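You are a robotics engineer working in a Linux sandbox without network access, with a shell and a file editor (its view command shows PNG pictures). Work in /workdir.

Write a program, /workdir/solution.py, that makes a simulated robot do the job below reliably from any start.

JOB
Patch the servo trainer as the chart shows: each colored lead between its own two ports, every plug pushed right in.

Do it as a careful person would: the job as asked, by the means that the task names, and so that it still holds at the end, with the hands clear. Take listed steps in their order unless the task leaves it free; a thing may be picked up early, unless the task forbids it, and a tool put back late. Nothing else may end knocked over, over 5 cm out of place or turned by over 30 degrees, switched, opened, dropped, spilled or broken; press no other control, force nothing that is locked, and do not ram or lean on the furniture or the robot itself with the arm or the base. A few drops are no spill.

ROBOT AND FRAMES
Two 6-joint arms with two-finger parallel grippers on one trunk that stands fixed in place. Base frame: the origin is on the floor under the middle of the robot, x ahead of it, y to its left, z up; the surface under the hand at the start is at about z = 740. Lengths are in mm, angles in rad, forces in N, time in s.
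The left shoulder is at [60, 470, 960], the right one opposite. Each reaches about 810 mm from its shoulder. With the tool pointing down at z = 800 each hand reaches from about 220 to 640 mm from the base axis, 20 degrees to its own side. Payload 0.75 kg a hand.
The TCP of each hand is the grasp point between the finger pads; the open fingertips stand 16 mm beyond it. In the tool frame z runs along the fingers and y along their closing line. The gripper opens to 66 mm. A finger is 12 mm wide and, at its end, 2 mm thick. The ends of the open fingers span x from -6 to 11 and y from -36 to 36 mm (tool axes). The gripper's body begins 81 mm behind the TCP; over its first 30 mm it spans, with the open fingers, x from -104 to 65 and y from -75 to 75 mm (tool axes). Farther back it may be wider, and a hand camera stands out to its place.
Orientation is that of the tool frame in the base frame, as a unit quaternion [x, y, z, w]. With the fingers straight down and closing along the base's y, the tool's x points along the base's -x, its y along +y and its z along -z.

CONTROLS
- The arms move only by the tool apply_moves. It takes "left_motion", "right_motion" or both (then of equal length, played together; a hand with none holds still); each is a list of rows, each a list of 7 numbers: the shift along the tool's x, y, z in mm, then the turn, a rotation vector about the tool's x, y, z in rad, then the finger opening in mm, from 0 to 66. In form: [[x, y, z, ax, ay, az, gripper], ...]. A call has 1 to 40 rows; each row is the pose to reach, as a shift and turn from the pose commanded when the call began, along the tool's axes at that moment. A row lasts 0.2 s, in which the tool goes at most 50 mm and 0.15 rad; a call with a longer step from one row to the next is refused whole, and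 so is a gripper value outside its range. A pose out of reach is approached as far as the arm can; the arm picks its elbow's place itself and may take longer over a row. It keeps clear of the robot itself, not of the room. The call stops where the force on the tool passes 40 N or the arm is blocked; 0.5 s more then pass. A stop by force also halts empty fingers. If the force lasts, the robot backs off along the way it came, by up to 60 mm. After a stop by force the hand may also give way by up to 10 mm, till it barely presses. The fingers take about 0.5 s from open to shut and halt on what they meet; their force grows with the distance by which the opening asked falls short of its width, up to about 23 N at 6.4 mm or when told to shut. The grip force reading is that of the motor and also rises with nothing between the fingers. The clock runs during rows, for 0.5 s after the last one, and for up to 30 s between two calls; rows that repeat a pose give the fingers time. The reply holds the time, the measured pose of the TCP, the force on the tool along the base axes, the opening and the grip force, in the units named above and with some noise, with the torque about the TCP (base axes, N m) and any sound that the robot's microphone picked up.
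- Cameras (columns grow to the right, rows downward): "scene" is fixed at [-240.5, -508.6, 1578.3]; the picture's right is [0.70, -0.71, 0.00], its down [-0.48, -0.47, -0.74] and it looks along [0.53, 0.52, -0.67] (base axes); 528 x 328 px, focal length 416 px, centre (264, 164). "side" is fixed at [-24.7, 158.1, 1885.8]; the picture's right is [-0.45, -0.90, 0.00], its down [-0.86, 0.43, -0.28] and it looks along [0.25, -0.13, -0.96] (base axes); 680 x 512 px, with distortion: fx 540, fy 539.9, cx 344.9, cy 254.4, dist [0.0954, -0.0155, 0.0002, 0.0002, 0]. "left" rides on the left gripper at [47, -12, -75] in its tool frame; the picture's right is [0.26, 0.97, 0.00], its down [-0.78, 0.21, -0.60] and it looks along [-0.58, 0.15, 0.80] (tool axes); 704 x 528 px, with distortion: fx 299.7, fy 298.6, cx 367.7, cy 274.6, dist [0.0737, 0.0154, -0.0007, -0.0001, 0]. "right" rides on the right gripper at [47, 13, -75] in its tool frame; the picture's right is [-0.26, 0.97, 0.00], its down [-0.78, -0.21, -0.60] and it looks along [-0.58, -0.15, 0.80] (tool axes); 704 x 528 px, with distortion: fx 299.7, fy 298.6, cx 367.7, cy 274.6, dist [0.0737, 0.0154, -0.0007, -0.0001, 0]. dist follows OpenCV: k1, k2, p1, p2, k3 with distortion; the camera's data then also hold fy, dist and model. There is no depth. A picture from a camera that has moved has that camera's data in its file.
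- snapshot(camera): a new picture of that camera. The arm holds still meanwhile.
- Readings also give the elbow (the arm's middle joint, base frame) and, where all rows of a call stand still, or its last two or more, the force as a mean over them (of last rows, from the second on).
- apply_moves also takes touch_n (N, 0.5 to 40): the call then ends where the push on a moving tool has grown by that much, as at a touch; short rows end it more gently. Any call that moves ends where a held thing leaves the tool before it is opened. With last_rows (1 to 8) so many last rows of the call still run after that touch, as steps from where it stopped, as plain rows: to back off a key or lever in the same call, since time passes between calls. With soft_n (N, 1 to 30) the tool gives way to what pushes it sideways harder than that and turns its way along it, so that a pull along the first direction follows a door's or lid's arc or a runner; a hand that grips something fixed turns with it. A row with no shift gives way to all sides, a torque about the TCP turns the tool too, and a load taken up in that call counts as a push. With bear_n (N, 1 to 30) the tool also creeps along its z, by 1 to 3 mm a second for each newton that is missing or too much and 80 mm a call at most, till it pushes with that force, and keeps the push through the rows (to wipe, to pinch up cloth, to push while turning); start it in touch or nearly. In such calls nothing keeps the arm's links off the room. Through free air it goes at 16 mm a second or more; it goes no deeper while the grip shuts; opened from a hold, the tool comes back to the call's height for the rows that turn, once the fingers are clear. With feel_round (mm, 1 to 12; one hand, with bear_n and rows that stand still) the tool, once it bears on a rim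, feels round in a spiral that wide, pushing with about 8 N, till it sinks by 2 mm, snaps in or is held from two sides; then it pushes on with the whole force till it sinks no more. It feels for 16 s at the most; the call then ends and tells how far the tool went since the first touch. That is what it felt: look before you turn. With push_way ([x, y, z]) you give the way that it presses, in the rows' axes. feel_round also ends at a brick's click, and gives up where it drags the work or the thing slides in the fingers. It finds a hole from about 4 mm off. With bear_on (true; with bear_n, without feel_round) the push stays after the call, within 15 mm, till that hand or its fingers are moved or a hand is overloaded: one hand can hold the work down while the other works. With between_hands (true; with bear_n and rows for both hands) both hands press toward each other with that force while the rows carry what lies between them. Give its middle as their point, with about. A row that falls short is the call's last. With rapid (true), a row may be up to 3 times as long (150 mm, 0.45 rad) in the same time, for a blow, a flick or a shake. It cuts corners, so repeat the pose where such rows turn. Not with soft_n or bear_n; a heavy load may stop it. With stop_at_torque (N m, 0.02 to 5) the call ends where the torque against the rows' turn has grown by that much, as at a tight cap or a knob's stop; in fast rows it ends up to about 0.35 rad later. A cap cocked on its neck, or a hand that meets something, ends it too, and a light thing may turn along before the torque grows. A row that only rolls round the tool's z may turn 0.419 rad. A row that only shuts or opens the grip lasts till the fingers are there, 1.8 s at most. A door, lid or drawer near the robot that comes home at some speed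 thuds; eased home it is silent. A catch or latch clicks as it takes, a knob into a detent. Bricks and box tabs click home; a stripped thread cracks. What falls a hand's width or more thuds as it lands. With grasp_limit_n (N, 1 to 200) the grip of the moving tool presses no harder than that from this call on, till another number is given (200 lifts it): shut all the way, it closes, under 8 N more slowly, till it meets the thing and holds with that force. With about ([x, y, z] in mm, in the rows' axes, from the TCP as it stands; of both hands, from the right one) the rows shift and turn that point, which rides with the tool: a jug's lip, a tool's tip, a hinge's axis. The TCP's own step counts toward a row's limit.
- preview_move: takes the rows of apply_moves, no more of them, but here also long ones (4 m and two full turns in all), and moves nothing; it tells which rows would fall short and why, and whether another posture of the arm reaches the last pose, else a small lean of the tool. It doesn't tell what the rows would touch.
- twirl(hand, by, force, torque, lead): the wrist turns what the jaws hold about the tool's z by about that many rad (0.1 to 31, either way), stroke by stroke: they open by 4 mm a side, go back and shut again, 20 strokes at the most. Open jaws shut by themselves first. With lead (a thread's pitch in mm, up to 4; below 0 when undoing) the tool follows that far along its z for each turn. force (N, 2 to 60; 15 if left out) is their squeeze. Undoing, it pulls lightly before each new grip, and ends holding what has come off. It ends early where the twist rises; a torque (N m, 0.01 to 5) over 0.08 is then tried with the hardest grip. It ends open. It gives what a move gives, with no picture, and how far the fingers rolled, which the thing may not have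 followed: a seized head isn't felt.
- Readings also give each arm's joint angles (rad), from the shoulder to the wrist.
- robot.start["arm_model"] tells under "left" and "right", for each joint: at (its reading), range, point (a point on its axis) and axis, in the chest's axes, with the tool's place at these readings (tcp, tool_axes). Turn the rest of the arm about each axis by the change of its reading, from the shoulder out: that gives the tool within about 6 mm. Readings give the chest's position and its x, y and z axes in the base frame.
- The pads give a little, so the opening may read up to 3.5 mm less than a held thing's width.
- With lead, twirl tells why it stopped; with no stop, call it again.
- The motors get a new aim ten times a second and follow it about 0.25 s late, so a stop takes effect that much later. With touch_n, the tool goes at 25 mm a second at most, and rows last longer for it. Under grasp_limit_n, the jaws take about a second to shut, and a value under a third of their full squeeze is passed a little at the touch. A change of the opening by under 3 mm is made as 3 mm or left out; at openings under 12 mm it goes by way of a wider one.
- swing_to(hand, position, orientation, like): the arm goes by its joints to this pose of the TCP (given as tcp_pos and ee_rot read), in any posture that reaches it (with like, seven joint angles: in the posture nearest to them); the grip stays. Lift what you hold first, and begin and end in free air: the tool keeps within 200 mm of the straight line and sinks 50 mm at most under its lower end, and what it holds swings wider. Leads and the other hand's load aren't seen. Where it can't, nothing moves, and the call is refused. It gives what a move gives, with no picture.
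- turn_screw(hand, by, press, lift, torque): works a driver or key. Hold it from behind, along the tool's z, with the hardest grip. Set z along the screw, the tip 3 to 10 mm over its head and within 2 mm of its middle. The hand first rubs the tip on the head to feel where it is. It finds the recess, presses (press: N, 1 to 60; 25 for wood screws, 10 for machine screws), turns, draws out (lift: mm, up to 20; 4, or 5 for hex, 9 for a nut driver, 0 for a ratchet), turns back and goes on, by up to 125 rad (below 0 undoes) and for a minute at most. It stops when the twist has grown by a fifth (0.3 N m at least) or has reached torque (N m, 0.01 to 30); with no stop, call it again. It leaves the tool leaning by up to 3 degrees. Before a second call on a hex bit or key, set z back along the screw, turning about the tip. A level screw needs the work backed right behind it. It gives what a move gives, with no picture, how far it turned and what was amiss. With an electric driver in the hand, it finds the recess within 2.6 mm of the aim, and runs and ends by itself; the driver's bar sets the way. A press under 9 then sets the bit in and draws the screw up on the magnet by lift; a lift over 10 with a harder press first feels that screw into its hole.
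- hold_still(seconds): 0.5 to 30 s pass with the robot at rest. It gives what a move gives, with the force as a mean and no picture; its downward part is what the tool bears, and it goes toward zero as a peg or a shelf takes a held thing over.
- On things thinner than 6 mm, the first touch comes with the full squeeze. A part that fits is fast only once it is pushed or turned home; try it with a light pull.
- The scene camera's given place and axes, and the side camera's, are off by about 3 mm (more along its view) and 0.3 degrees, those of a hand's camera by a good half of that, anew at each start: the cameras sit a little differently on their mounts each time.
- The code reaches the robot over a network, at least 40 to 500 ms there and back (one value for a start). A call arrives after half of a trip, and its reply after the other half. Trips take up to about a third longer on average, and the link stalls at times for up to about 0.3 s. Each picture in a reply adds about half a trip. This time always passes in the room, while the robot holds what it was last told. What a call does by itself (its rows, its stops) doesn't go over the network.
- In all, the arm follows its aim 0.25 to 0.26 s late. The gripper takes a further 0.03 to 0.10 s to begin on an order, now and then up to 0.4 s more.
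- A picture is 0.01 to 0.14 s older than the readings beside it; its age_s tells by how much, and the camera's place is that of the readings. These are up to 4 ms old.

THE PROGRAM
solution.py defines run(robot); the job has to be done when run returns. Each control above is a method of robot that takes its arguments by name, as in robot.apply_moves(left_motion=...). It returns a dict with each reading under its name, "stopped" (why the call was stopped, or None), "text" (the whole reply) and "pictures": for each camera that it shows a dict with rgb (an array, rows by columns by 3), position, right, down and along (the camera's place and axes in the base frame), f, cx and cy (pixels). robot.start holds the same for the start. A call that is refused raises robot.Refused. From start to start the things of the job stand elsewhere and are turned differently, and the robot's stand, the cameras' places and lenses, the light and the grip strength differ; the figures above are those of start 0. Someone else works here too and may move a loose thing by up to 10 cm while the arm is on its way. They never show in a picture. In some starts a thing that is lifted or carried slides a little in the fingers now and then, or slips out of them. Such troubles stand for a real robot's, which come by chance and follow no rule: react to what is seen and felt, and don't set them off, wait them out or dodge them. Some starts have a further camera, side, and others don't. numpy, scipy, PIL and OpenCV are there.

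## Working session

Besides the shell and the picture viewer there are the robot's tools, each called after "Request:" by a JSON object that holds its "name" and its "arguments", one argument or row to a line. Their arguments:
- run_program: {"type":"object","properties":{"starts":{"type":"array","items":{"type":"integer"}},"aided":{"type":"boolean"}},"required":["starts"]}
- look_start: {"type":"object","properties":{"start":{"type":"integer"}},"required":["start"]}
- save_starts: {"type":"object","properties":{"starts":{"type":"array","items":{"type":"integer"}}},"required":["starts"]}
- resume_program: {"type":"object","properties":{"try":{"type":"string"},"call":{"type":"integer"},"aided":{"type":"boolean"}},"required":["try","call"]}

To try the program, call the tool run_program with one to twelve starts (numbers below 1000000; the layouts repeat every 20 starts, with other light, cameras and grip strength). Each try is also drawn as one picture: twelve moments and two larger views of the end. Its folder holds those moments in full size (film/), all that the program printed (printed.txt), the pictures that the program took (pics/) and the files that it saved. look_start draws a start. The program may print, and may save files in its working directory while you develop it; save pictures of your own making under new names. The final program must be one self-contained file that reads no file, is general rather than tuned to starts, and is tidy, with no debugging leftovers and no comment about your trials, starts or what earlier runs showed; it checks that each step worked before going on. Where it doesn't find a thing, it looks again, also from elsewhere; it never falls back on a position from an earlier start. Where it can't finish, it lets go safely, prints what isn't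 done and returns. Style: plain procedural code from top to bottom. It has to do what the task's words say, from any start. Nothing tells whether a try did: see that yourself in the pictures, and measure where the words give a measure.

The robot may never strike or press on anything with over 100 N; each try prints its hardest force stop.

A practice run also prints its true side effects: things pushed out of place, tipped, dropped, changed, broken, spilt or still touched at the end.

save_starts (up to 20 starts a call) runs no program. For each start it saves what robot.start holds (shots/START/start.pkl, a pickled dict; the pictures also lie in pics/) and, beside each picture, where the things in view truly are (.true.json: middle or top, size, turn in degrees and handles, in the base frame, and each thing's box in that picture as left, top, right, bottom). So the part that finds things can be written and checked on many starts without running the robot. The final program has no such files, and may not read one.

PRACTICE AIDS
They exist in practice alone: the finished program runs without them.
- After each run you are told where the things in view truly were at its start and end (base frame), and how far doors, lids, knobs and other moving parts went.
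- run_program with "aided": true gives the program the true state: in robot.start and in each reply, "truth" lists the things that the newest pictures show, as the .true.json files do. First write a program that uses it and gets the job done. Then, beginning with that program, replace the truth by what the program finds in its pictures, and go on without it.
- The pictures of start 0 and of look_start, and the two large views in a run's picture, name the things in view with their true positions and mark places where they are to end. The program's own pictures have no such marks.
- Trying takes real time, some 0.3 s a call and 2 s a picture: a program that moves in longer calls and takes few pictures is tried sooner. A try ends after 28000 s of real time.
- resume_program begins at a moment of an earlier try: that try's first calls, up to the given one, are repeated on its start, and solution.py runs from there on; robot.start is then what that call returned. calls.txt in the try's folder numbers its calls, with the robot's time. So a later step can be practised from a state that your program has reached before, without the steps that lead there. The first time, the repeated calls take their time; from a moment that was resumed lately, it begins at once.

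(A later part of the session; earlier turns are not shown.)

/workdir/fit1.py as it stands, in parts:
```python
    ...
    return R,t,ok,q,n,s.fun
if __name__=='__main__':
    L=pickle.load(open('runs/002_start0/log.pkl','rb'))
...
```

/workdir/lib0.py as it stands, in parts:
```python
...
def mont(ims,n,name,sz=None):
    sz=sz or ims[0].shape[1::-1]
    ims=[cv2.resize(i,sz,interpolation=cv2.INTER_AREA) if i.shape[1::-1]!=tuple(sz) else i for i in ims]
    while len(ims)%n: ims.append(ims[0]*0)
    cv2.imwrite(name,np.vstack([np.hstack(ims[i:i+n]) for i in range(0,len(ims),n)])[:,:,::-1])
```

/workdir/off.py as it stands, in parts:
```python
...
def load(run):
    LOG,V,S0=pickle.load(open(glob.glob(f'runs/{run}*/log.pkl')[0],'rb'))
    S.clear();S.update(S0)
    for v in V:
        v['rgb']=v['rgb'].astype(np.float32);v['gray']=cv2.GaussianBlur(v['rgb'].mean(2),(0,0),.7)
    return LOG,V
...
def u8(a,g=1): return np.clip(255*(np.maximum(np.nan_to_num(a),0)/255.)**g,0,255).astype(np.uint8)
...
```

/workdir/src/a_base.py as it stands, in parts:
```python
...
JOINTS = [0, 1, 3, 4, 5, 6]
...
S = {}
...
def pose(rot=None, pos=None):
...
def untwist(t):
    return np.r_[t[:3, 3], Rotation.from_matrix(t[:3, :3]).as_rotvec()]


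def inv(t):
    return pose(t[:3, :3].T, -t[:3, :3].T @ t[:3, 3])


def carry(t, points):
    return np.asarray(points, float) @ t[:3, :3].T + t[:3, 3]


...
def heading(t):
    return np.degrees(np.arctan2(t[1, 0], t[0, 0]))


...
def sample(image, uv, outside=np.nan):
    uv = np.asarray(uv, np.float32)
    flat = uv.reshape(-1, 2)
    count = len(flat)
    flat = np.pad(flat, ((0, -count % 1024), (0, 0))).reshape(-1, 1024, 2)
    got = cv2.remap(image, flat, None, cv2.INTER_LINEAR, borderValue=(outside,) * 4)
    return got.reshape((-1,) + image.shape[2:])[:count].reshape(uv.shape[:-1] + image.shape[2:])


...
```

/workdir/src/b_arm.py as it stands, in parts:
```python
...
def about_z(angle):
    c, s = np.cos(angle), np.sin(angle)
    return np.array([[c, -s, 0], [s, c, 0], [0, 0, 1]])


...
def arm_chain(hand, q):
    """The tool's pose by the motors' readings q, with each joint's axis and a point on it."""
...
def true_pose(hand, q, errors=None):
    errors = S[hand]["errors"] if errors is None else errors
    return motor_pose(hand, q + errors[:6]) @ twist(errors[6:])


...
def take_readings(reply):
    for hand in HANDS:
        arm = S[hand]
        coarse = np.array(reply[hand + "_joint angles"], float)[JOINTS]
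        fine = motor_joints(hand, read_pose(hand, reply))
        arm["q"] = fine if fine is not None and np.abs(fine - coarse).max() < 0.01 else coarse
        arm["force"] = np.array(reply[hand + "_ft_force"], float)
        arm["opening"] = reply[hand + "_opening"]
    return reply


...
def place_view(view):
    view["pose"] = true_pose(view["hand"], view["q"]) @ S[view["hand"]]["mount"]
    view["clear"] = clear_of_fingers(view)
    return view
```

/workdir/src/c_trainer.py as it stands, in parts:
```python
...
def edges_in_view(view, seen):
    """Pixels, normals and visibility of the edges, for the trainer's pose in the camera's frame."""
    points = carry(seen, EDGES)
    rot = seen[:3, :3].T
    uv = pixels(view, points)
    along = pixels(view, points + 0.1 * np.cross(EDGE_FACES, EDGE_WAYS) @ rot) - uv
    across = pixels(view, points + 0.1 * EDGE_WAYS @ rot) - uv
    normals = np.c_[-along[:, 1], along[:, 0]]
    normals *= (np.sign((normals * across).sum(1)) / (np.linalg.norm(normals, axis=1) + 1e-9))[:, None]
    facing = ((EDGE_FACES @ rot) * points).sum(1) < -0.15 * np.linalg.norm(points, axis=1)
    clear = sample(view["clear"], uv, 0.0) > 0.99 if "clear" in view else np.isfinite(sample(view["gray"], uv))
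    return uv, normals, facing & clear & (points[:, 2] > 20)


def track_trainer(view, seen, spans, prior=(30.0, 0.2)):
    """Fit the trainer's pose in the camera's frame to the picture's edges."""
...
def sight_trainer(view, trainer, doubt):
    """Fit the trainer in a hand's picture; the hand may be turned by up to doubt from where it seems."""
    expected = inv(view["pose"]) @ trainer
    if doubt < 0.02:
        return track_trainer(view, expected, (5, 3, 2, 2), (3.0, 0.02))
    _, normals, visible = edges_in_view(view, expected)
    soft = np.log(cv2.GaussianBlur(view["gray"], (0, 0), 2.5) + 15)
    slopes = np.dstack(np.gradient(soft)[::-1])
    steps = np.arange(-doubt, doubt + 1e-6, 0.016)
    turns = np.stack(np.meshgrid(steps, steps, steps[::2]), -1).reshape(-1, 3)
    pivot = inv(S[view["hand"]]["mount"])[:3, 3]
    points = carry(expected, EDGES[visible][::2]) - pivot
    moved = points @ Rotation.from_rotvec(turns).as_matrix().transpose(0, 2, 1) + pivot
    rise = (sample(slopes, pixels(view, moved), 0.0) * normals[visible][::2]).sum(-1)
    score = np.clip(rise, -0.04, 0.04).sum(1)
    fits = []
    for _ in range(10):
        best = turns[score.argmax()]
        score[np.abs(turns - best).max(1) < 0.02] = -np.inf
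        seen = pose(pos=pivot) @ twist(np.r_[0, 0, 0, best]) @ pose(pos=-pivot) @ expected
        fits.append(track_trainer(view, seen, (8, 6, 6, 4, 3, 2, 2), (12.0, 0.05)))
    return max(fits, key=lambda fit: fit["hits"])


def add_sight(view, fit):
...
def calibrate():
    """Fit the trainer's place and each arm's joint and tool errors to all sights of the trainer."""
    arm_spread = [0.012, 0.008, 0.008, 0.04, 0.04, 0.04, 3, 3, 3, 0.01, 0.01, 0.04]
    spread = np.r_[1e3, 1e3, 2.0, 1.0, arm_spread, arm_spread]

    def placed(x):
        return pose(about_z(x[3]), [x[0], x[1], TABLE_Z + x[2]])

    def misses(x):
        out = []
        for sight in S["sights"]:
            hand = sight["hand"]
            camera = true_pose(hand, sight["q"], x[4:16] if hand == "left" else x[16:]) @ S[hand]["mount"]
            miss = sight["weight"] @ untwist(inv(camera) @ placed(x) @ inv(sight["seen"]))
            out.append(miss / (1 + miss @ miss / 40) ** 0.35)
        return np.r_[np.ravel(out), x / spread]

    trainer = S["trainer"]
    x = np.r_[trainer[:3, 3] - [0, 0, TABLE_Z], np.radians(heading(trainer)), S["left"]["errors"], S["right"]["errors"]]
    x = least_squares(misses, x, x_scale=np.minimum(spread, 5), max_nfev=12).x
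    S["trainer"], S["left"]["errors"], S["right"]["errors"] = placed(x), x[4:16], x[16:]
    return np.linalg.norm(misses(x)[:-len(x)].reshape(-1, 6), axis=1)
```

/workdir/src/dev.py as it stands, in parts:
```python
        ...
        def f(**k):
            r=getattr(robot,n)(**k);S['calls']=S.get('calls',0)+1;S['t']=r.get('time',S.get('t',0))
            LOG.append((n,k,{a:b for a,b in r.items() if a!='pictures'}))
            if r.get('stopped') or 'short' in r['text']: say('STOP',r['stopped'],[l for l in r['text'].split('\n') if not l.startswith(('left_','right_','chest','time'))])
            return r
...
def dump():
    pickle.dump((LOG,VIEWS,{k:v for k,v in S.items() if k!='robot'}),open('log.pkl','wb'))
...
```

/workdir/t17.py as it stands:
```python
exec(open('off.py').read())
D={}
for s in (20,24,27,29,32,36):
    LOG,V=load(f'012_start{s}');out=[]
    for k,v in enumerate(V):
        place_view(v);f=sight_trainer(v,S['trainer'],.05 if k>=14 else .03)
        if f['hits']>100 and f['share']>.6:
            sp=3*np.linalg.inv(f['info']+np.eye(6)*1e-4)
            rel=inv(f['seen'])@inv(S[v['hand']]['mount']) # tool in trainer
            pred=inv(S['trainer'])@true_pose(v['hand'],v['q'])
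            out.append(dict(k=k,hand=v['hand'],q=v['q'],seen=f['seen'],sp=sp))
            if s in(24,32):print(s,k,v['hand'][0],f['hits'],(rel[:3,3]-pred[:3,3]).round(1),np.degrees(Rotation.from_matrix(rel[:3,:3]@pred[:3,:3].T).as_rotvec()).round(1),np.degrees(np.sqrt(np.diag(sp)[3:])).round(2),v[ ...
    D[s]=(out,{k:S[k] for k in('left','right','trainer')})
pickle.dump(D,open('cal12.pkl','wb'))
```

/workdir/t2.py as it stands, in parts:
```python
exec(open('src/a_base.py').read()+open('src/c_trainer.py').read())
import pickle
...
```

```bash
cd /workdir; sed -i 's/flat = np.pad(flat, ((0, -count % 1024), (0, 0)))/flat = np.pad(flat, ((0, 1024 - count % 1024), (0, 0)))/' src/a_base.py; python3 t17.py
```

```text
24 0 l 603 [-1.7  0.3 -1.9] [ 0.  -0.4 -0.1] [0.19 0.07 0.03] [ 1.2 -0.1  2.  -0.7  0.9  1.3]
24 1 l 437 [-0.3 -0.  -0.5] [ 0.1 -0.1 -0. ] [0.15 0.06 0.06] [ 1.   0.2  1.9 -0.7  0.5  0.9]
24 2 l 278 [ 0.1 -0.5  0.4] [ 0.  -0.   0.1] [0.15 0.12 0.09] [ 1.   0.4  1.8 -0.8  0.9  1.7]
24 3 l 398 [ 0.1  0.  -0.2] [ 0. -0.  0.] [0.17 0.08 0.09] [ 0.7  0.1  2.3  0.   0.4 -0.3]
24 4 l 577 [-0.   0.  -0.4] [-0.1 -0.2 -0. ] [0.07 0.08 0.13] [ 0.2  0.1  2.2  0.5  0.8 -1.7]
24 5 l 247 [-0.1 -0.2 -0.4] [ 0.  -0.   0.1] [0.15 0.18 0.12] [ 1.   0.5  1.6 -0.1  1.   1. ]
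24 6 l 213 [-0.5  0.2 -0. ] [-0.1 -0.2 -0. ] [0.08 0.18 0.2 ] [ 1.   0.8  1.  -0.5  1.6  2.1]
24 7 r 524 [-1.7  0.4 -1.5] [-0.1 -0.4  0. ] [0.19 0.09 0.04] [ 1.2 -0.1  2.  -0.7  0.9  1.3]
24 8 r 489 [-0.2  0.   0. ] [-0.   0.1 -0. ] [0.14 0.04 0.06] [ 1.   0.2  1.9 -0.6  0.4  0.9]
24 9 r 179 [-0.1 -0.3  0.3] [ 0.  -0.   0.1] [0.19 0.19 0.1 ] [ 1.   0.4  1.8 -0.8  0.9  1.7]
24 10 r 341 [0.1 0.1 0.6] [-0.   0.2 -0. ] [0.19 0.14 0.12] [ 0.7  0.1  2.3  0.1  0.4 -0.2]
24 11 r 554 [ 2.9  3.3 -2.9] [ 0.2 -0.6  0.3] [0.1  0.12 0.18] [ 0.2  0.1  2.2  0.6  0.8 -1.6]
24 12 r 257 [-0.3 -0.4  0.2] [0.  0.1 0. ] [0.15 0.15 0.1 ] [ 1.   0.5  1.6 -0.1  1.   1. ]
24 15 r 211 [-0.5 -0.7 -1.6] [ 0.5 -0.3  0.2] [0.22 0.29 0.12] [ 0.4 -0.   1.6 -0.   1.4  0.1]
24 16 r 362 [-3.3  0.5 -2.6] [ 0.1 -0.7  0.1] [0.24 0.32 0.09] [0.7 0.1 1.5 0.3 1.5 0.4]
24 17 r 647 [-2.5  0.8 -0.5] [ 0.1 -0.3  0.1] [0.13 0.07 0.04] [0.6 0.2 1.4 0.1 1.3 0.4]
24 19 l 355 [-4.9 -1.3 -2.8] [ 0.2 -0.8  0.1] [0.23 0.24 0.07] [0.7 0.1 1.4 0.  1.7 0.4]
24 20 l 525 [-3.  -0.  -0.6] [ 0.1 -0.2 -0. ] [0.14 0.08 0.04] [ 0.7  0.2  1.3 -0.1  1.5  0.3]
24 22 l 141 [ 0.   1.2 -2.8] [-0.4 -0.4 -0.2] [0.4  0.75 0.26] [ 0.1 -0.2  1.8 -0.   1.7 -0.3]
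24 23 l 237 [-0.   1.4 -2.4] [-0.5 -0.2 -0.2] [0.2  0.29 0.1 ] [ 0.1 -0.1  1.7 -0.1  1.4 -0.3]
32 0 l 589 [-2.1  0.4 -2. ] [-0.  -0.6 -0.1] [0.18 0.07 0.03] [ 1.1 -0.1  2.  -0.7  0.9  1.3]
32 1 l 458 [-0.8 -0.1 -0.4] [ 0. -0. -0.] [0.16 0.05 0.05] [ 1.   0.2  2.  -0.8  0.4  1. ]
32 2 l 248 [ 0.8 -0.4  0.6] [0.  0.2 0.1] [0.16 0.15 0.1 ] [ 1.   0.4  1.8 -0.8  0.9  1.8]
32 3 l 339 [ 8.6 -1.4 -5.1] [-0.4 -0.4 -1. ] [0.21 0.13 0.12] [ 0.7  0.   2.4  0.   0.4 -0.2]
32 4 l 529 [ 1.7 -0.2 -2.4] [-0.3 -0.5 -0.2] [0.09 0.11 0.17] [ 0.2  0.1  2.2  0.5  0.7 -1.6]
32 5 l 274 [ 0.1 -0.1 -0.1] [0.1 0.1 0.1] [0.14 0.16 0.1 ] [ 1.   0.5  1.7 -0.1  0.9  1. ]
32 6 l 181 [ 0.1  0.3 -0. ] [-0.1 -0.  -0. ] [0.12 0.21 0.21] [ 1.1  0.8  1.1 -0.5  1.5  2.2]
32 7 r 600 [-1.4 -0.2 -1.4] [ 0.  -0.4  0. ] [0.19 0.07 0.04] [ 1.2 -0.1  2.  -0.7  0.9  1.3]
32 8 r 489 [-0.4  0.2  0.4] [ 0.   0.1 -0. ] [0.14 0.04 0.06] [ 1.   0.2  1.9 -0.7  0.5  1. ]
32 9 r 232 [ 0.6  0.2 -0.1] [-0.   0.1 -0.1] [0.18 0.16 0.09] [ 1.   0.4  1.8 -0.8  0.9  1.8]
32 10 r 370 [0.3 0.1 0.6] [-0.   0.2 -0. ] [0.18 0.14 0.11] [ 0.7  0.1  2.3  0.1  0.4 -0.2]
32 11 r 544 [ 0.9  0.1 -1. ] [ 0.1 -0.2  0.2] [0.09 0.1  0.17] [ 0.2  0.1  2.2  0.6  0.8 -1.6]
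32 12 r 286 [-0.5 -0.8  0.4] [-0.1  0.2  0.1] [0.15 0.2  0.12] [ 1.   0.5  1.6 -0.1  1.   1.1]
32 13 r 106 [-2.6 -1.  -7.1] [ 0.  -3.  -0.2] [0.15 0.37 0.35] [ 1.   0.8  1.  -0.5  1.6  2.2]
32 15 r 210 [ 1.  -1.6 -3. ] [ 0.5 -0.3  0.3] [0.21 0.29 0.12] [ 0.3 -0.1  1.6 -0.1  1.4  0. ]
32 16 r 346 [-4.4  0.1 -3. ] [-0.1 -0.7  0.1] [0.25 0.37 0.07] [0.8 0.3 1.1 0.1 1.8 0.6]
32 17 r 480 [-4.   0.5 -2.6] [-0.1 -0.8  0. ] [0.21 0.1  0.04] [ 1.   0.1  1.5 -0.4  1.3  0.9]
32 19 l 369 [-2.6 -0.6 -1.8] [ 0.3 -0.4 -0. ] [0.23 0.24 0.07] [0.8 0.3 1.2 0.  1.7 0.6]
32 20 l 493 [-0.7  0.1 -0.3] [ 0.  -0.  -0.1] [0.16 0.08 0.04] [ 0.8  0.3  1.1 -0.2  1.5  0.5]
32 22 l 142 [-0.6  2.2 -1.9] [-0.2 -0.4 -0.1] [0.41 0.81 0.26] [ 0.2 -0.2  1.8 -0.   1.6 -0.1]
32 23 l 222 [ 2.   1.3 -0.7] [-0.3  0.1 -0.1] [0.22 0.31 0.11] [ 0.2 -0.1  1.7 -0.1  1.4 -0.1]
```

```bash
cd /workdir; cat > t18.py <<'EOF'
exec(open('off.py').read())
D=pickle.load(open('cal12.pkl','rb'))
def levers(hand,q,com):
    tool,axes,pts=arm_chain(hand,q)
    c=carry(tool,com)
    def lev(p): return np.einsum('ij,ij->i',axes,np.cross(p-pts,[0,0,-1.]))
    return lev(c),lev((pts[2]+pts[3])/2)*[0,1,1,0,0,0],lev((pts[1]+pts[2])/2)*[0,1,0,0,0,0]
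def fit(s,mode,verbose=False,com=(0,0,-120)):
    out,S0=D[s];S.update(S0)
    L=[levers(o['hand'],o['q'],com) for o in out]
    tq=np.array([l[0]+l[1]+l[2] for l in L])
    W=[np.linalg.cholesky(np.linalg.inv(o['sp']+np.diag(np.repeat([0.25,0.001],3)**2))).T for o in out]
    arm=[0.012,0.008,0.008,0.04,0.04,0.04,3,3,3,0.01,0.01,0.04]
    ex={'none':[1e-9]*12,'sag':[1e-9,5e-5,5e-5,2e-4,2e-4,1e-9]+[1e-9]*6,'play':[1e-9]*9+[.02,.02,1e-9],'both':[1e-9,5e-5,5e-5,2e-4,2e-4,1e-9]+[1e-9]*3+[.02,.02,1e-9]}[mode]
    sp=np.r_[1e3,1e3,.5,1,arm,arm,ex,ex]
    def res(x,raw=False):
        T=pose(about_z(x[3]),[x[0],x[1],740+x[2]]);R=[]
        for o,t,w in zip(out,tq,W):
            i=o['hand']=='right';e=x[4+12*i:16+12*i].copy();g=x[28+12*i:40+12*i]
            e[:6]+=g[:6]*t+g[6:]*np.tanh(t/3)
            tp=true_pose(o['hand'],o['q'],e)
            if raw:
                rel=inv(o['seen'])@inv(S[o['hand']]['mount']);pred=inv(T)@tp
                R.append(np.r_[rel[:3,3]-pred[:3,3],np.degrees(Rotation.from_matrix(rel[:3,:3]@pred[:3,:3].T).as_rotvec())]);continue
            m=w@untwist(inv(tp@S[o['hand']]['mount'])@T@inv(o['seen']));R.append(m/(1+m@m/40)**.35)
        return np.array(R) if raw else np.r_[np.ravel(R),x/sp]
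    x=np.zeros(52);x[:2]=S['trainer'][:2,3]
    r=least_squares(res,x,x_scale=np.minimum(sp,5),max_nfev=15);x=r.x
    print(s,mode,round(r.cost),x[:3],np.degrees(x[3]).round(2),'sag',(x[29:33]*1e6).round(),(x[41:45]*1e6).round(),'play',np.degrees(x[37:39]).round(1),np.degrees(x[49:51]).round(1))
    if verbose:
        for o,t,rr in zip(out,tq,res(x,True)):
            if np.abs(rr[:3]).max()>1.5:print('   ',o['k'],o['hand'][0],rr.round(1),t.round())
if __name__=='__main__':
  for s in D:
    for m in('none','sag','both'):fit(s,m,m=='both')
EOF
python3 t18.py
```

```text
20 none 138 [472.62  55.09   1.13] -0.53 sag [-0.  0.  0.  0.] [ 0.  0. -0.  0.] play [-0.  0.] [-0.  0.]
20 sag 130 [473.32  54.59   0.8 ] -0.59 sag [-5. 10. 24. 54.] [  1.   6. -29.  61.] play [ 0. -0.] [-0.  0.]
20 both 126 [473.94  55.26   0.85] -0.5 sag [-5. 10. 22. 55.] [-0.  5. 93.  0.] play [ 0. -0.] [-0.2  0.1]
    0 l [-2.6  1.2 -2.7 -0.1 -0.8 -0.1] [  0. 485. 443.  41.   7.   0.]
    7 r [-4.7  0.4 -4.8 -0.1 -1.3  0.1] [  0. 486. 443.  41.   8.   0.]
    9 r [ -5.9  -0.1 -10.1  -0.1  -5.2  -0.4] [  0. 756. 361.  33. -11.   0.]
    10 r [ 8.1  1.  -4.   0.1 -0.5  0.8] [  0. 446. 330.  -0.  27.  -0.]
    11 r [ 1.8  1.9 -2.7  0.  -0.6  0.4] [  0. 459. 346. -24.  -2.   0.]
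    14 r [-6.2  4.2  3.4 -0.8 -0.5 -0.7] [  0. 399. 442.  -6.  -8.  -0.]
    15 r [-1.   2.2  3.8 -0.3  0.  -0.2] [  0. 772. 438.  -4. -10.   0.]
    16 r [-3.1  1.  -0.8 -0.1 -0.6 -0.1] [  0. 588. 457. -23.   7.  -0.]
    17 r [-1.9  0.9  0.7 -0.1 -0.3 -0.1] [  0. 646. 472. -10.  22.  -0.]
    19 l [-1.7 -0.4 -1.3  0.1 -0.4  0. ] [  0. 614. 441.  -3.  -9.   0.]
    22 l [-0.7  1.5 -1.9 -0.3 -0.3 -0.1] [  0. 332. 439.   3. -11.   0.]
24 none 65 [522.02  56.86   0.53] -0.17 sag [-0.  0. -0.  0.] [-0. -0. -0.  0.] play [-0.  0.] [0. 0.]
24 sag 60 [522.38  56.42   0.42] -0.2 sag [ -1.   8. -38.  37.] [ 1. -2.  7. 59.] play [0. 0.] [ 0. -0.]
24 both 58 [522.45  56.21   0.5 ] -0.23 sag [ -2.   6. -89. -10.] [  0.  -1. -23.  72.] play [0.1 0.1] [ 0. -0.]
    0 l [-1.7  0.2 -1.7 -0.  -0.4 -0.1] [  0. 526. 450.  38.  14.  -0.]
    7 r [-2.   0.7 -1.5 -0.1 -0.4 -0.1] [  0. 530. 450.  37.  14.   0.]
    11 r [ 2.2  1.9 -3.2  0.1 -0.6  0.3] [  0. 571. 356. -24.  -1.   0.]
    15 r [-0.3 -1.3 -1.7  0.4 -0.3  0.1] [  0. 589. 460.   3.  10.  -0.]
    16 r [-2.7  0.  -2.7 -0.  -0.7  0. ] [  0. 682. 455. -23.   5.   0.]
    17 r [-2.1  0.3 -0.5  0.1 -0.3  0. ] [  0. 742. 471. -11.  21.  -0.]
    19 l [-4.1 -1.4 -2.8  0.2 -0.8  0.1] [  0. 700. 442.  -3.  -8.  -0.]
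    20 l [-2.1 -0.1 -0.4  0.1 -0.3  0. ] [  0. 765. 457.  11.   8.  -0.]
    22 l [ 0.3  1.1 -2.7 -0.3 -0.3 -0.1] [  0. 455. 439.   4. -10.   0.]
    23 l [ 0.3  1.5 -2.1 -0.4 -0.3 -0.2] [  0. 538. 460.   5.  10.   0.]
27 none 70 [466.13 116.22   0.59] 0.94 sag [-0.  0. -0.  0.] [-0.  0. -0.  0.] play [-0.  0.] [-0.  0.]
27 sag 66 [466.64 116.18   0.44] 0.92 sag [-1.  9. 10. 64.] [ -2.   1. -29.  40.] play [0. 0.] [0. 0.]
27 both 66 [466.67 116.2    0.45] 0.91 sag [-1.  8. -6. 49.] [ -2.   1. -52.  27.] play [0. 0.] [0. 0.]
    0 l [-2.   0.4 -1.4 -0.  -0.5 -0. ] [  0. 486. 442.  42.   6.   0.]
    7 r [-2.5  0.4 -1.9 -0.1 -0.6 -0. ] [  0. 479. 441.  42.   6.   0.]
    11 r [ 2.2  2.2 -4.   0.  -0.8  0.3] [  0. 440. 339. -23.  -4.   0.]
    14 r [-3.3  0.6 -2.3  0.  -0.7 -0.1] [  0. 480. 440.  -5. -10.  -0.]
    16 r [-2.7  0.  -2.2  0.  -0.6  0. ] [  0. 695. 457. -19.   7.  -0.]
    17 r [-2.2  0.9 -0.6  0.  -0.3 -0. ] [  0. 749. 470.  -4.  20.   0.]
    19 l [-2.6 -1.1 -1.5  0.2 -0.5  0.1] [  0. 504. 446.  -7.  -4.  -0.]
    22 l [-0.7  1.3 -1.7 -0.2 -0.3 -0.1] [  0. 314. 444.   1.  -6.   0.]
    23 l [-0.8  2.9 -1.3 -0.6 -0.3 -0.2] [  0. 715. 443.   0.  -7.  -0.]
29 none 112 [518.28  13.66   1.03] 0.42 sag [-0.  0. -0.  0.] [-0.  0.  0.  0.] play [-0.  0.] [0. 0.]
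29 sag 106 [518.86  13.77   0.72] 0.43 sag [ -1.   2. -14.  55.] [-3.  4. 36. 66.] play [-0. -0.] [ 0. -0.]
29 both 106 [518.86  13.73   0.72] 0.43 sag [-1.  3. -5. 65.] [-3.  5. 35. 71.] play [-0. -0.] [ 0. -0.]
    0 l [-2.3 -0.  -2.   0.1 -0.5 -0. ] [  0. 537. 451.  37.  15.   0.]
    3 l [ 7.2 -1.5 -4.  -0.1 -0.5 -0.7] [  0. 525. 340.  -3.  28.   0.]
    11 r [ 2.3  2.1 -2.6  0.1 -0.4  0.3] [  0. 551. 354. -25.  -2.   0.]
    13 r [-2.3  1.1 -5.8 -0.1 -2.5 -0.3] [   0. 1073.  412.   32.  -23.   -0.]
    14 r [-3.   1.7 -1.4 -0.3 -0.5 -0.1] [  0. 471. 440.  -4. -10.   0.]
    15 r [-0.  -1.2 -1.5  0.2 -0.1  0.1] [  0. 546. 461.   1.  10.  -0.]
    16 r [-2.4  0.2 -2.4 -0.  -0.6  0. ] [  0. 816. 440.  -9.  -7.  -0.]
    17 r [-3.2  0.3 -2.4 -0.  -0.8 -0.1] [  0. 683. 463.  24.  13.  -0.]
    19 l [-3.9 -1.6 -3.   0.2 -0.8  0.2] [  0. 771. 444. -11.  -4.  -0.]
    20 l [-2.8 -0.7 -0.4  0.  -0.5  0.1] [  0. 828. 457.   4.  10.  -0.]
    22 l [-2.8  1.2 -2.4 -0.3 -0.6 -0.1] [  0. 445. 442.  -6.  -8.  -0.]
    23 l [-2.1 -0.2  0.4 -0.1 -0.4  0. ] [  0. 525. 463.  -1.  13.  -0.]
32 none 125 [520.94  13.85   0.99] 0.75 sag [ 0.  0. -0.  0.] [ 0.  0.  0. -0.] play [-0.  0.] [ 0. -0.]
32 sag 122 [520.65  13.3    0.97] 0.71 sag [ 1.  7. -8. 29.] [  4.   2.   7. -17.] play [0. 0.] [-0. -0.]
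32 both 121 [520.69  13.27   0.97] 0.71 sag [  1.   7. -20.  30.] [ 4.  6.  7. 62.] play [0. 0.] [-0.  -0.1]
    0 l [-2.4  0.3 -2.1 -0.1 -0.6 -0. ] [  0. 536. 451.  37.  15.  -0.]
    3 l [ 8.3 -1.5 -5.5 -0.4 -0.4 -1. ] [  0. 508. 337.  -1.  30.   0.]
    4 l [ 1.  -0.1 -2.7 -0.3 -0.5 -0.3] [  0. 541. 351. -21.   2.   0.]
    7 r [-1.7 -0.3 -1.4 -0.  -0.4  0. ] [  0. 521. 448.  39.  12.  -0.]
    13 r [-2.9 -1.3 -6.5  0.1 -3.  -0.2] [   0. 1071.  410.   36.  -24.    0.]
    15 r [ 1.4 -1.8 -3.3  0.4 -0.2  0.3] [  0. 568. 458.   6.   8.  -0.]
    16 r [-3.8  0.1 -3.2 -0.  -0.8  0.1] [  0. 823. 439.  -4.  -9.  -0.]
    17 r [-4.1  0.4 -2.5 -0.1 -0.8 -0. ] [  0. 695. 462.  28.  12.   0.]
    19 l [-2.3 -0.7 -1.8  0.2 -0.4 -0. ] [  0. 781. 445.  -2.  -5.   0.]
    22 l [-0.9  2.  -2.1 -0.3 -0.4 -0.1] [  0. 456. 444.   3.  -6.  -0.]
    23 l [ 1.6  1.3 -0.7 -0.3  0.1 -0.1] [  0. 538. 464.   7.  13.  -0.]
36 none 167 [523.18   5.65   0.19] -0.52 sag [ 0.  0. -0.  0.] [ 0. -0. -0.  0.] play [0. 0.] [0. 0.]
36 sag 161 [522.8    5.37   0.34] -0.54 sag [  4.   2. -48.  29.] [  5.  -4. -33.  20.] play [0. 0.] [ 0. -0.]
36 both 156 [523.15   5.19   0.41] -0.57 sag [   3.    2. -144.   21.] [  5.  -3. -73.  43.] play [0.2 0. ] [ 0.1 -0. ]
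    0 l [-5.3  0.3 -5.2  0.1 -1.2 -0.1] [  0. 537. 451.  37.  14.   0.]
    1 l [-2.  -0.2 -1.7  0.1 -0.5 -0.1] [  0. 730. 433.  19.  30.   0.]
    3 l [ 6.7 -0.9 -5.7 -0.2 -0.7 -0.7] [  0. 519. 335.  -1.  24.   0.]
    4 l [ 0.5  0.3 -2.5 -0.  -0.6 -0.2] [  0. 557. 353. -23.  -3.   0.]
    5 l [ 0.8 -0.4 -1.6  0.2 -0.3  0.2] [  0. 866. 383.   7.   1.   0.]
    7 r [-2.7  0.7 -2.1 -0.1 -0.5  0. ] [  0. 536. 451.  37.  14.   0.]
    11 r [ 1.5  0.6 -1.8  0.1 -0.4  0.3] [  0. 572. 354. -21.   1.   0.]
    13 r [-0.7 -0.2 -5.5 -0.1 -2.5 -0.6] [   0. 1077.  416.   38.  -21.    0.]
    14 r [-0.6 -3.4 -4.3  0.5 -0.6  0.3] [  0. 467. 442.   3.  -8.  -0.]
    15 r [ 0.5 -1.7 -2.9  0.5 -0.3  0.2] [  0. 543. 462.   8.  12.  -0.]
    16 r [-4.5  0.7 -3.  -0.1 -0.8  0. ] [  0. 816. 442.  -2.  -6.   0.]
    17 r [-3.   0.6 -0.6 -0.1 -0.5  0. ] [  0. 867. 454.  14.   9.   0.]
    19 l [-4.3 -1.8 -2.   0.2 -0.5  0.1] [  0. 790. 438.  -4. -10.  -0.]
    20 l [-2.4 -0.8 -0.6  0.1 -0.3  0. ] [  0. 852. 451.  11.   5.  -0.]
    22 l [-1.7  1.4 -1.  -0.3 -0.4  0. ] [  0. 471. 438.   1. -12.   0.]
```

```bash
cd /workdir; cat > t19.py <<'EOF'
exec(open('off.py').read())
ims=[]
for s,k in ((32,3),(32,13),(20,9),(20,10)):
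    LOG,V=load(f'012_start{s}');v=place_view(V[k]);f=sight_trainer(v,S['trainer'],.03)
    im=u8(v['rgb'],.6).copy()
    for seen,c in((inv(v['pose'])@S['trainer'],(255,0,0)),(f['seen'],(0,255,0))):
        uv,n,vis=edges_in_view(v,seen)
        for p in uv[vis]:im[int(round(p[1]))%528,int(round(p[0]))%704]=c
    ims.append(im[100:528])
    r=LOG[v['call']-2];print(s,k,r[0],len(list(r[1].values())[0]),(v['q']-np.array(r[2][v['hand']+'_joint angles'])[JOINTS])*1000,(np.array(LOG[v['call']][2][v['hand']+'_joint angles'])[JOINTS]))
mont(ims,2,'v/a.png')
EOF
python3 t19.py
```

```text
32 3 apply_moves 26 [-2.56  1.18 -1.61  2.43 -2.41 -3.21] [ 0.19  0.05  2.24  0.53  0.74 -1.61]
32 13 apply_moves 17 [ 1.84  1.97 -2.76 -2.13  1.62  3.14] [ 0.27 -0.13  1.73 -0.01  1.69  0.04]
20 9 apply_moves 11 [ 2.58  0.04  2.81 -3.61 -1.99  5.91] [ 0.77 -0.04  2.45  0.01  0.38  0.06]
20 10 apply_moves 25 [-1.43 -1.65  2.12  8.08 -0.08 -7.31] [ 0.22 -0.05  2.35  0.61  0.76 -1.55]
```

View /workdir/v/a.png

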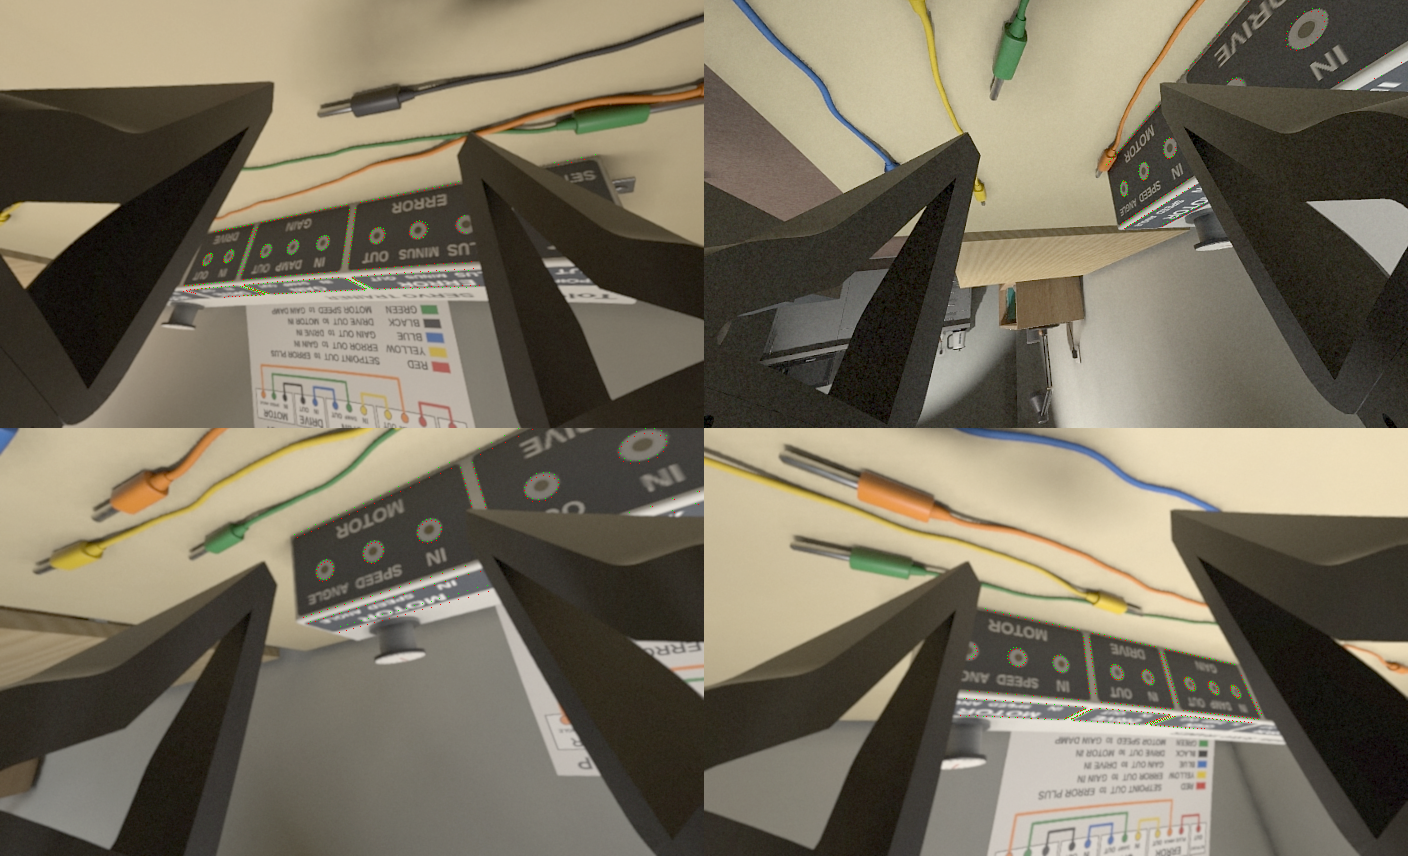

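```bash
cd /workdir; python3 - <<'EOF'
import re
p='src/c_trainer.py';s=open(p).read()
s=s.replace("< -0.15 * np.linalg.norm(points, axis=1)","< -0.3 * np.linalg.norm(points, axis=1)")
s=s.replace("return track_trainer(view, expected, (5, 3, 2, 2), (3.0, 0.02))","return track_trainer(view, expected, (4, 3, 2, 2), (3.0, 0.02))")
s=s.replace("spread = np.r_[1e3, 1e3, 2.0, 1.0,","spread = np.r_[1e3, 1e3, 1.0, 1.0,")
open(p,'w').write(s)
EOF
cat > t20.py <<'EOF'
exec(open('off.py').read())
for s in (20,24,27,29,32,36):
    LOG,V=load(f'012_start{s}');V=V[:14]
    for it in range(2):
        S['sights']=[];ks=[]
        for k,v in enumerate(V):
            place_view(v);f=sight_trainer(v,S['trainer'],0)
            if add_sight(v,f):ks.append(k)
        m=calibrate()
    R=[]
    for k,o in zip(ks,S['sights']):
        rel=inv(o['seen'])@inv(S[o['hand']]['mount']);pred=inv(S['trainer'])@true_pose(o['hand'],o['q'])
        R.append(np.linalg.norm(rel[:3,3]-pred[:3,3]))
    print(s,S['trainer'][:3,3],round(heading(S['trainer']),2),len(ks),m.round(1),np.array(R).round(1))
    L,V0,S0=pickle.load(open(f'runs/012_start{s}/log.pkl','rb'));pickle.dump((L,V0,dict(S)),open(f'runs/012_start{s}/log.pkl','wb'))
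EOF
python3 t20.py
```

```text
20 [473.07  55.75 742.46] -0.55 14 [3.5 1.4 1.9 1.9 2.4 1.1 2.1 5.1 2.5 2.1 6.8 4.5 2.2 2.3] [ 3.5  0.8  0.9  2.   1.4  0.6  2.3  6.6  1.6  0.9 12.5  4.4  2.1  2.8]
24 [522.18  57.2  740.97] -0.16 14 [2.6 1.6 1.5 1.  2.1 1.2 1.2 2.4 1.1 1.  0.7 5.1 1.1 1. ] [2.2 0.7 0.6 0.6 0.6 0.3 0.3 2.5 0.4 0.4 1.  6.1 0.7 0.9]
27 [466.32 116.69 741.21] 0.93 14 [2.9 1.5 1.1 3.2 2.4 1.7 1.2 2.8 1.5 1.7 1.1 4.4 1.6 1.3] [2.4 0.7 0.4 2.  1.2 0.7 0.5 2.8 0.8 0.5 1.4 6.9 0.8 0.9]
29 [518.21  13.6  742.06] 0.45 14 [3.2 1.9 1.2 5.7 2.6 2.1 1.8 1.1 0.9 2.  1.2 3.3 0.7 5.9] [2.8 0.8 0.3 8.7 1.7 0.2 0.6 1.  0.4 0.7 1.5 3.4 0.5 6.3]
32 [521.81  14.7  741.73] 0.74 14 [3.1 2.2 2.5 6.8 4.2 2.1 0.9 1.7 1.7 2.  0.8 2.7 1.3 2. ] [ 2.6  0.9  1.1 13.5  3.3  0.5  0.6  1.7  0.3  0.8  0.5  1.8  0.3  1.9]
36 [524.22   5.86 740.86] -0.52 14 [5.  3.8 2.3 5.4 4.1 2.2 1.9 3.  1.7 2.1 1.5 3.3 2.1 2.3] [ 5.9  2.6  0.5 10.8  2.6  1.5  0.7  3.   0.7  0.5  1.3  1.   1.1  2.1]
```

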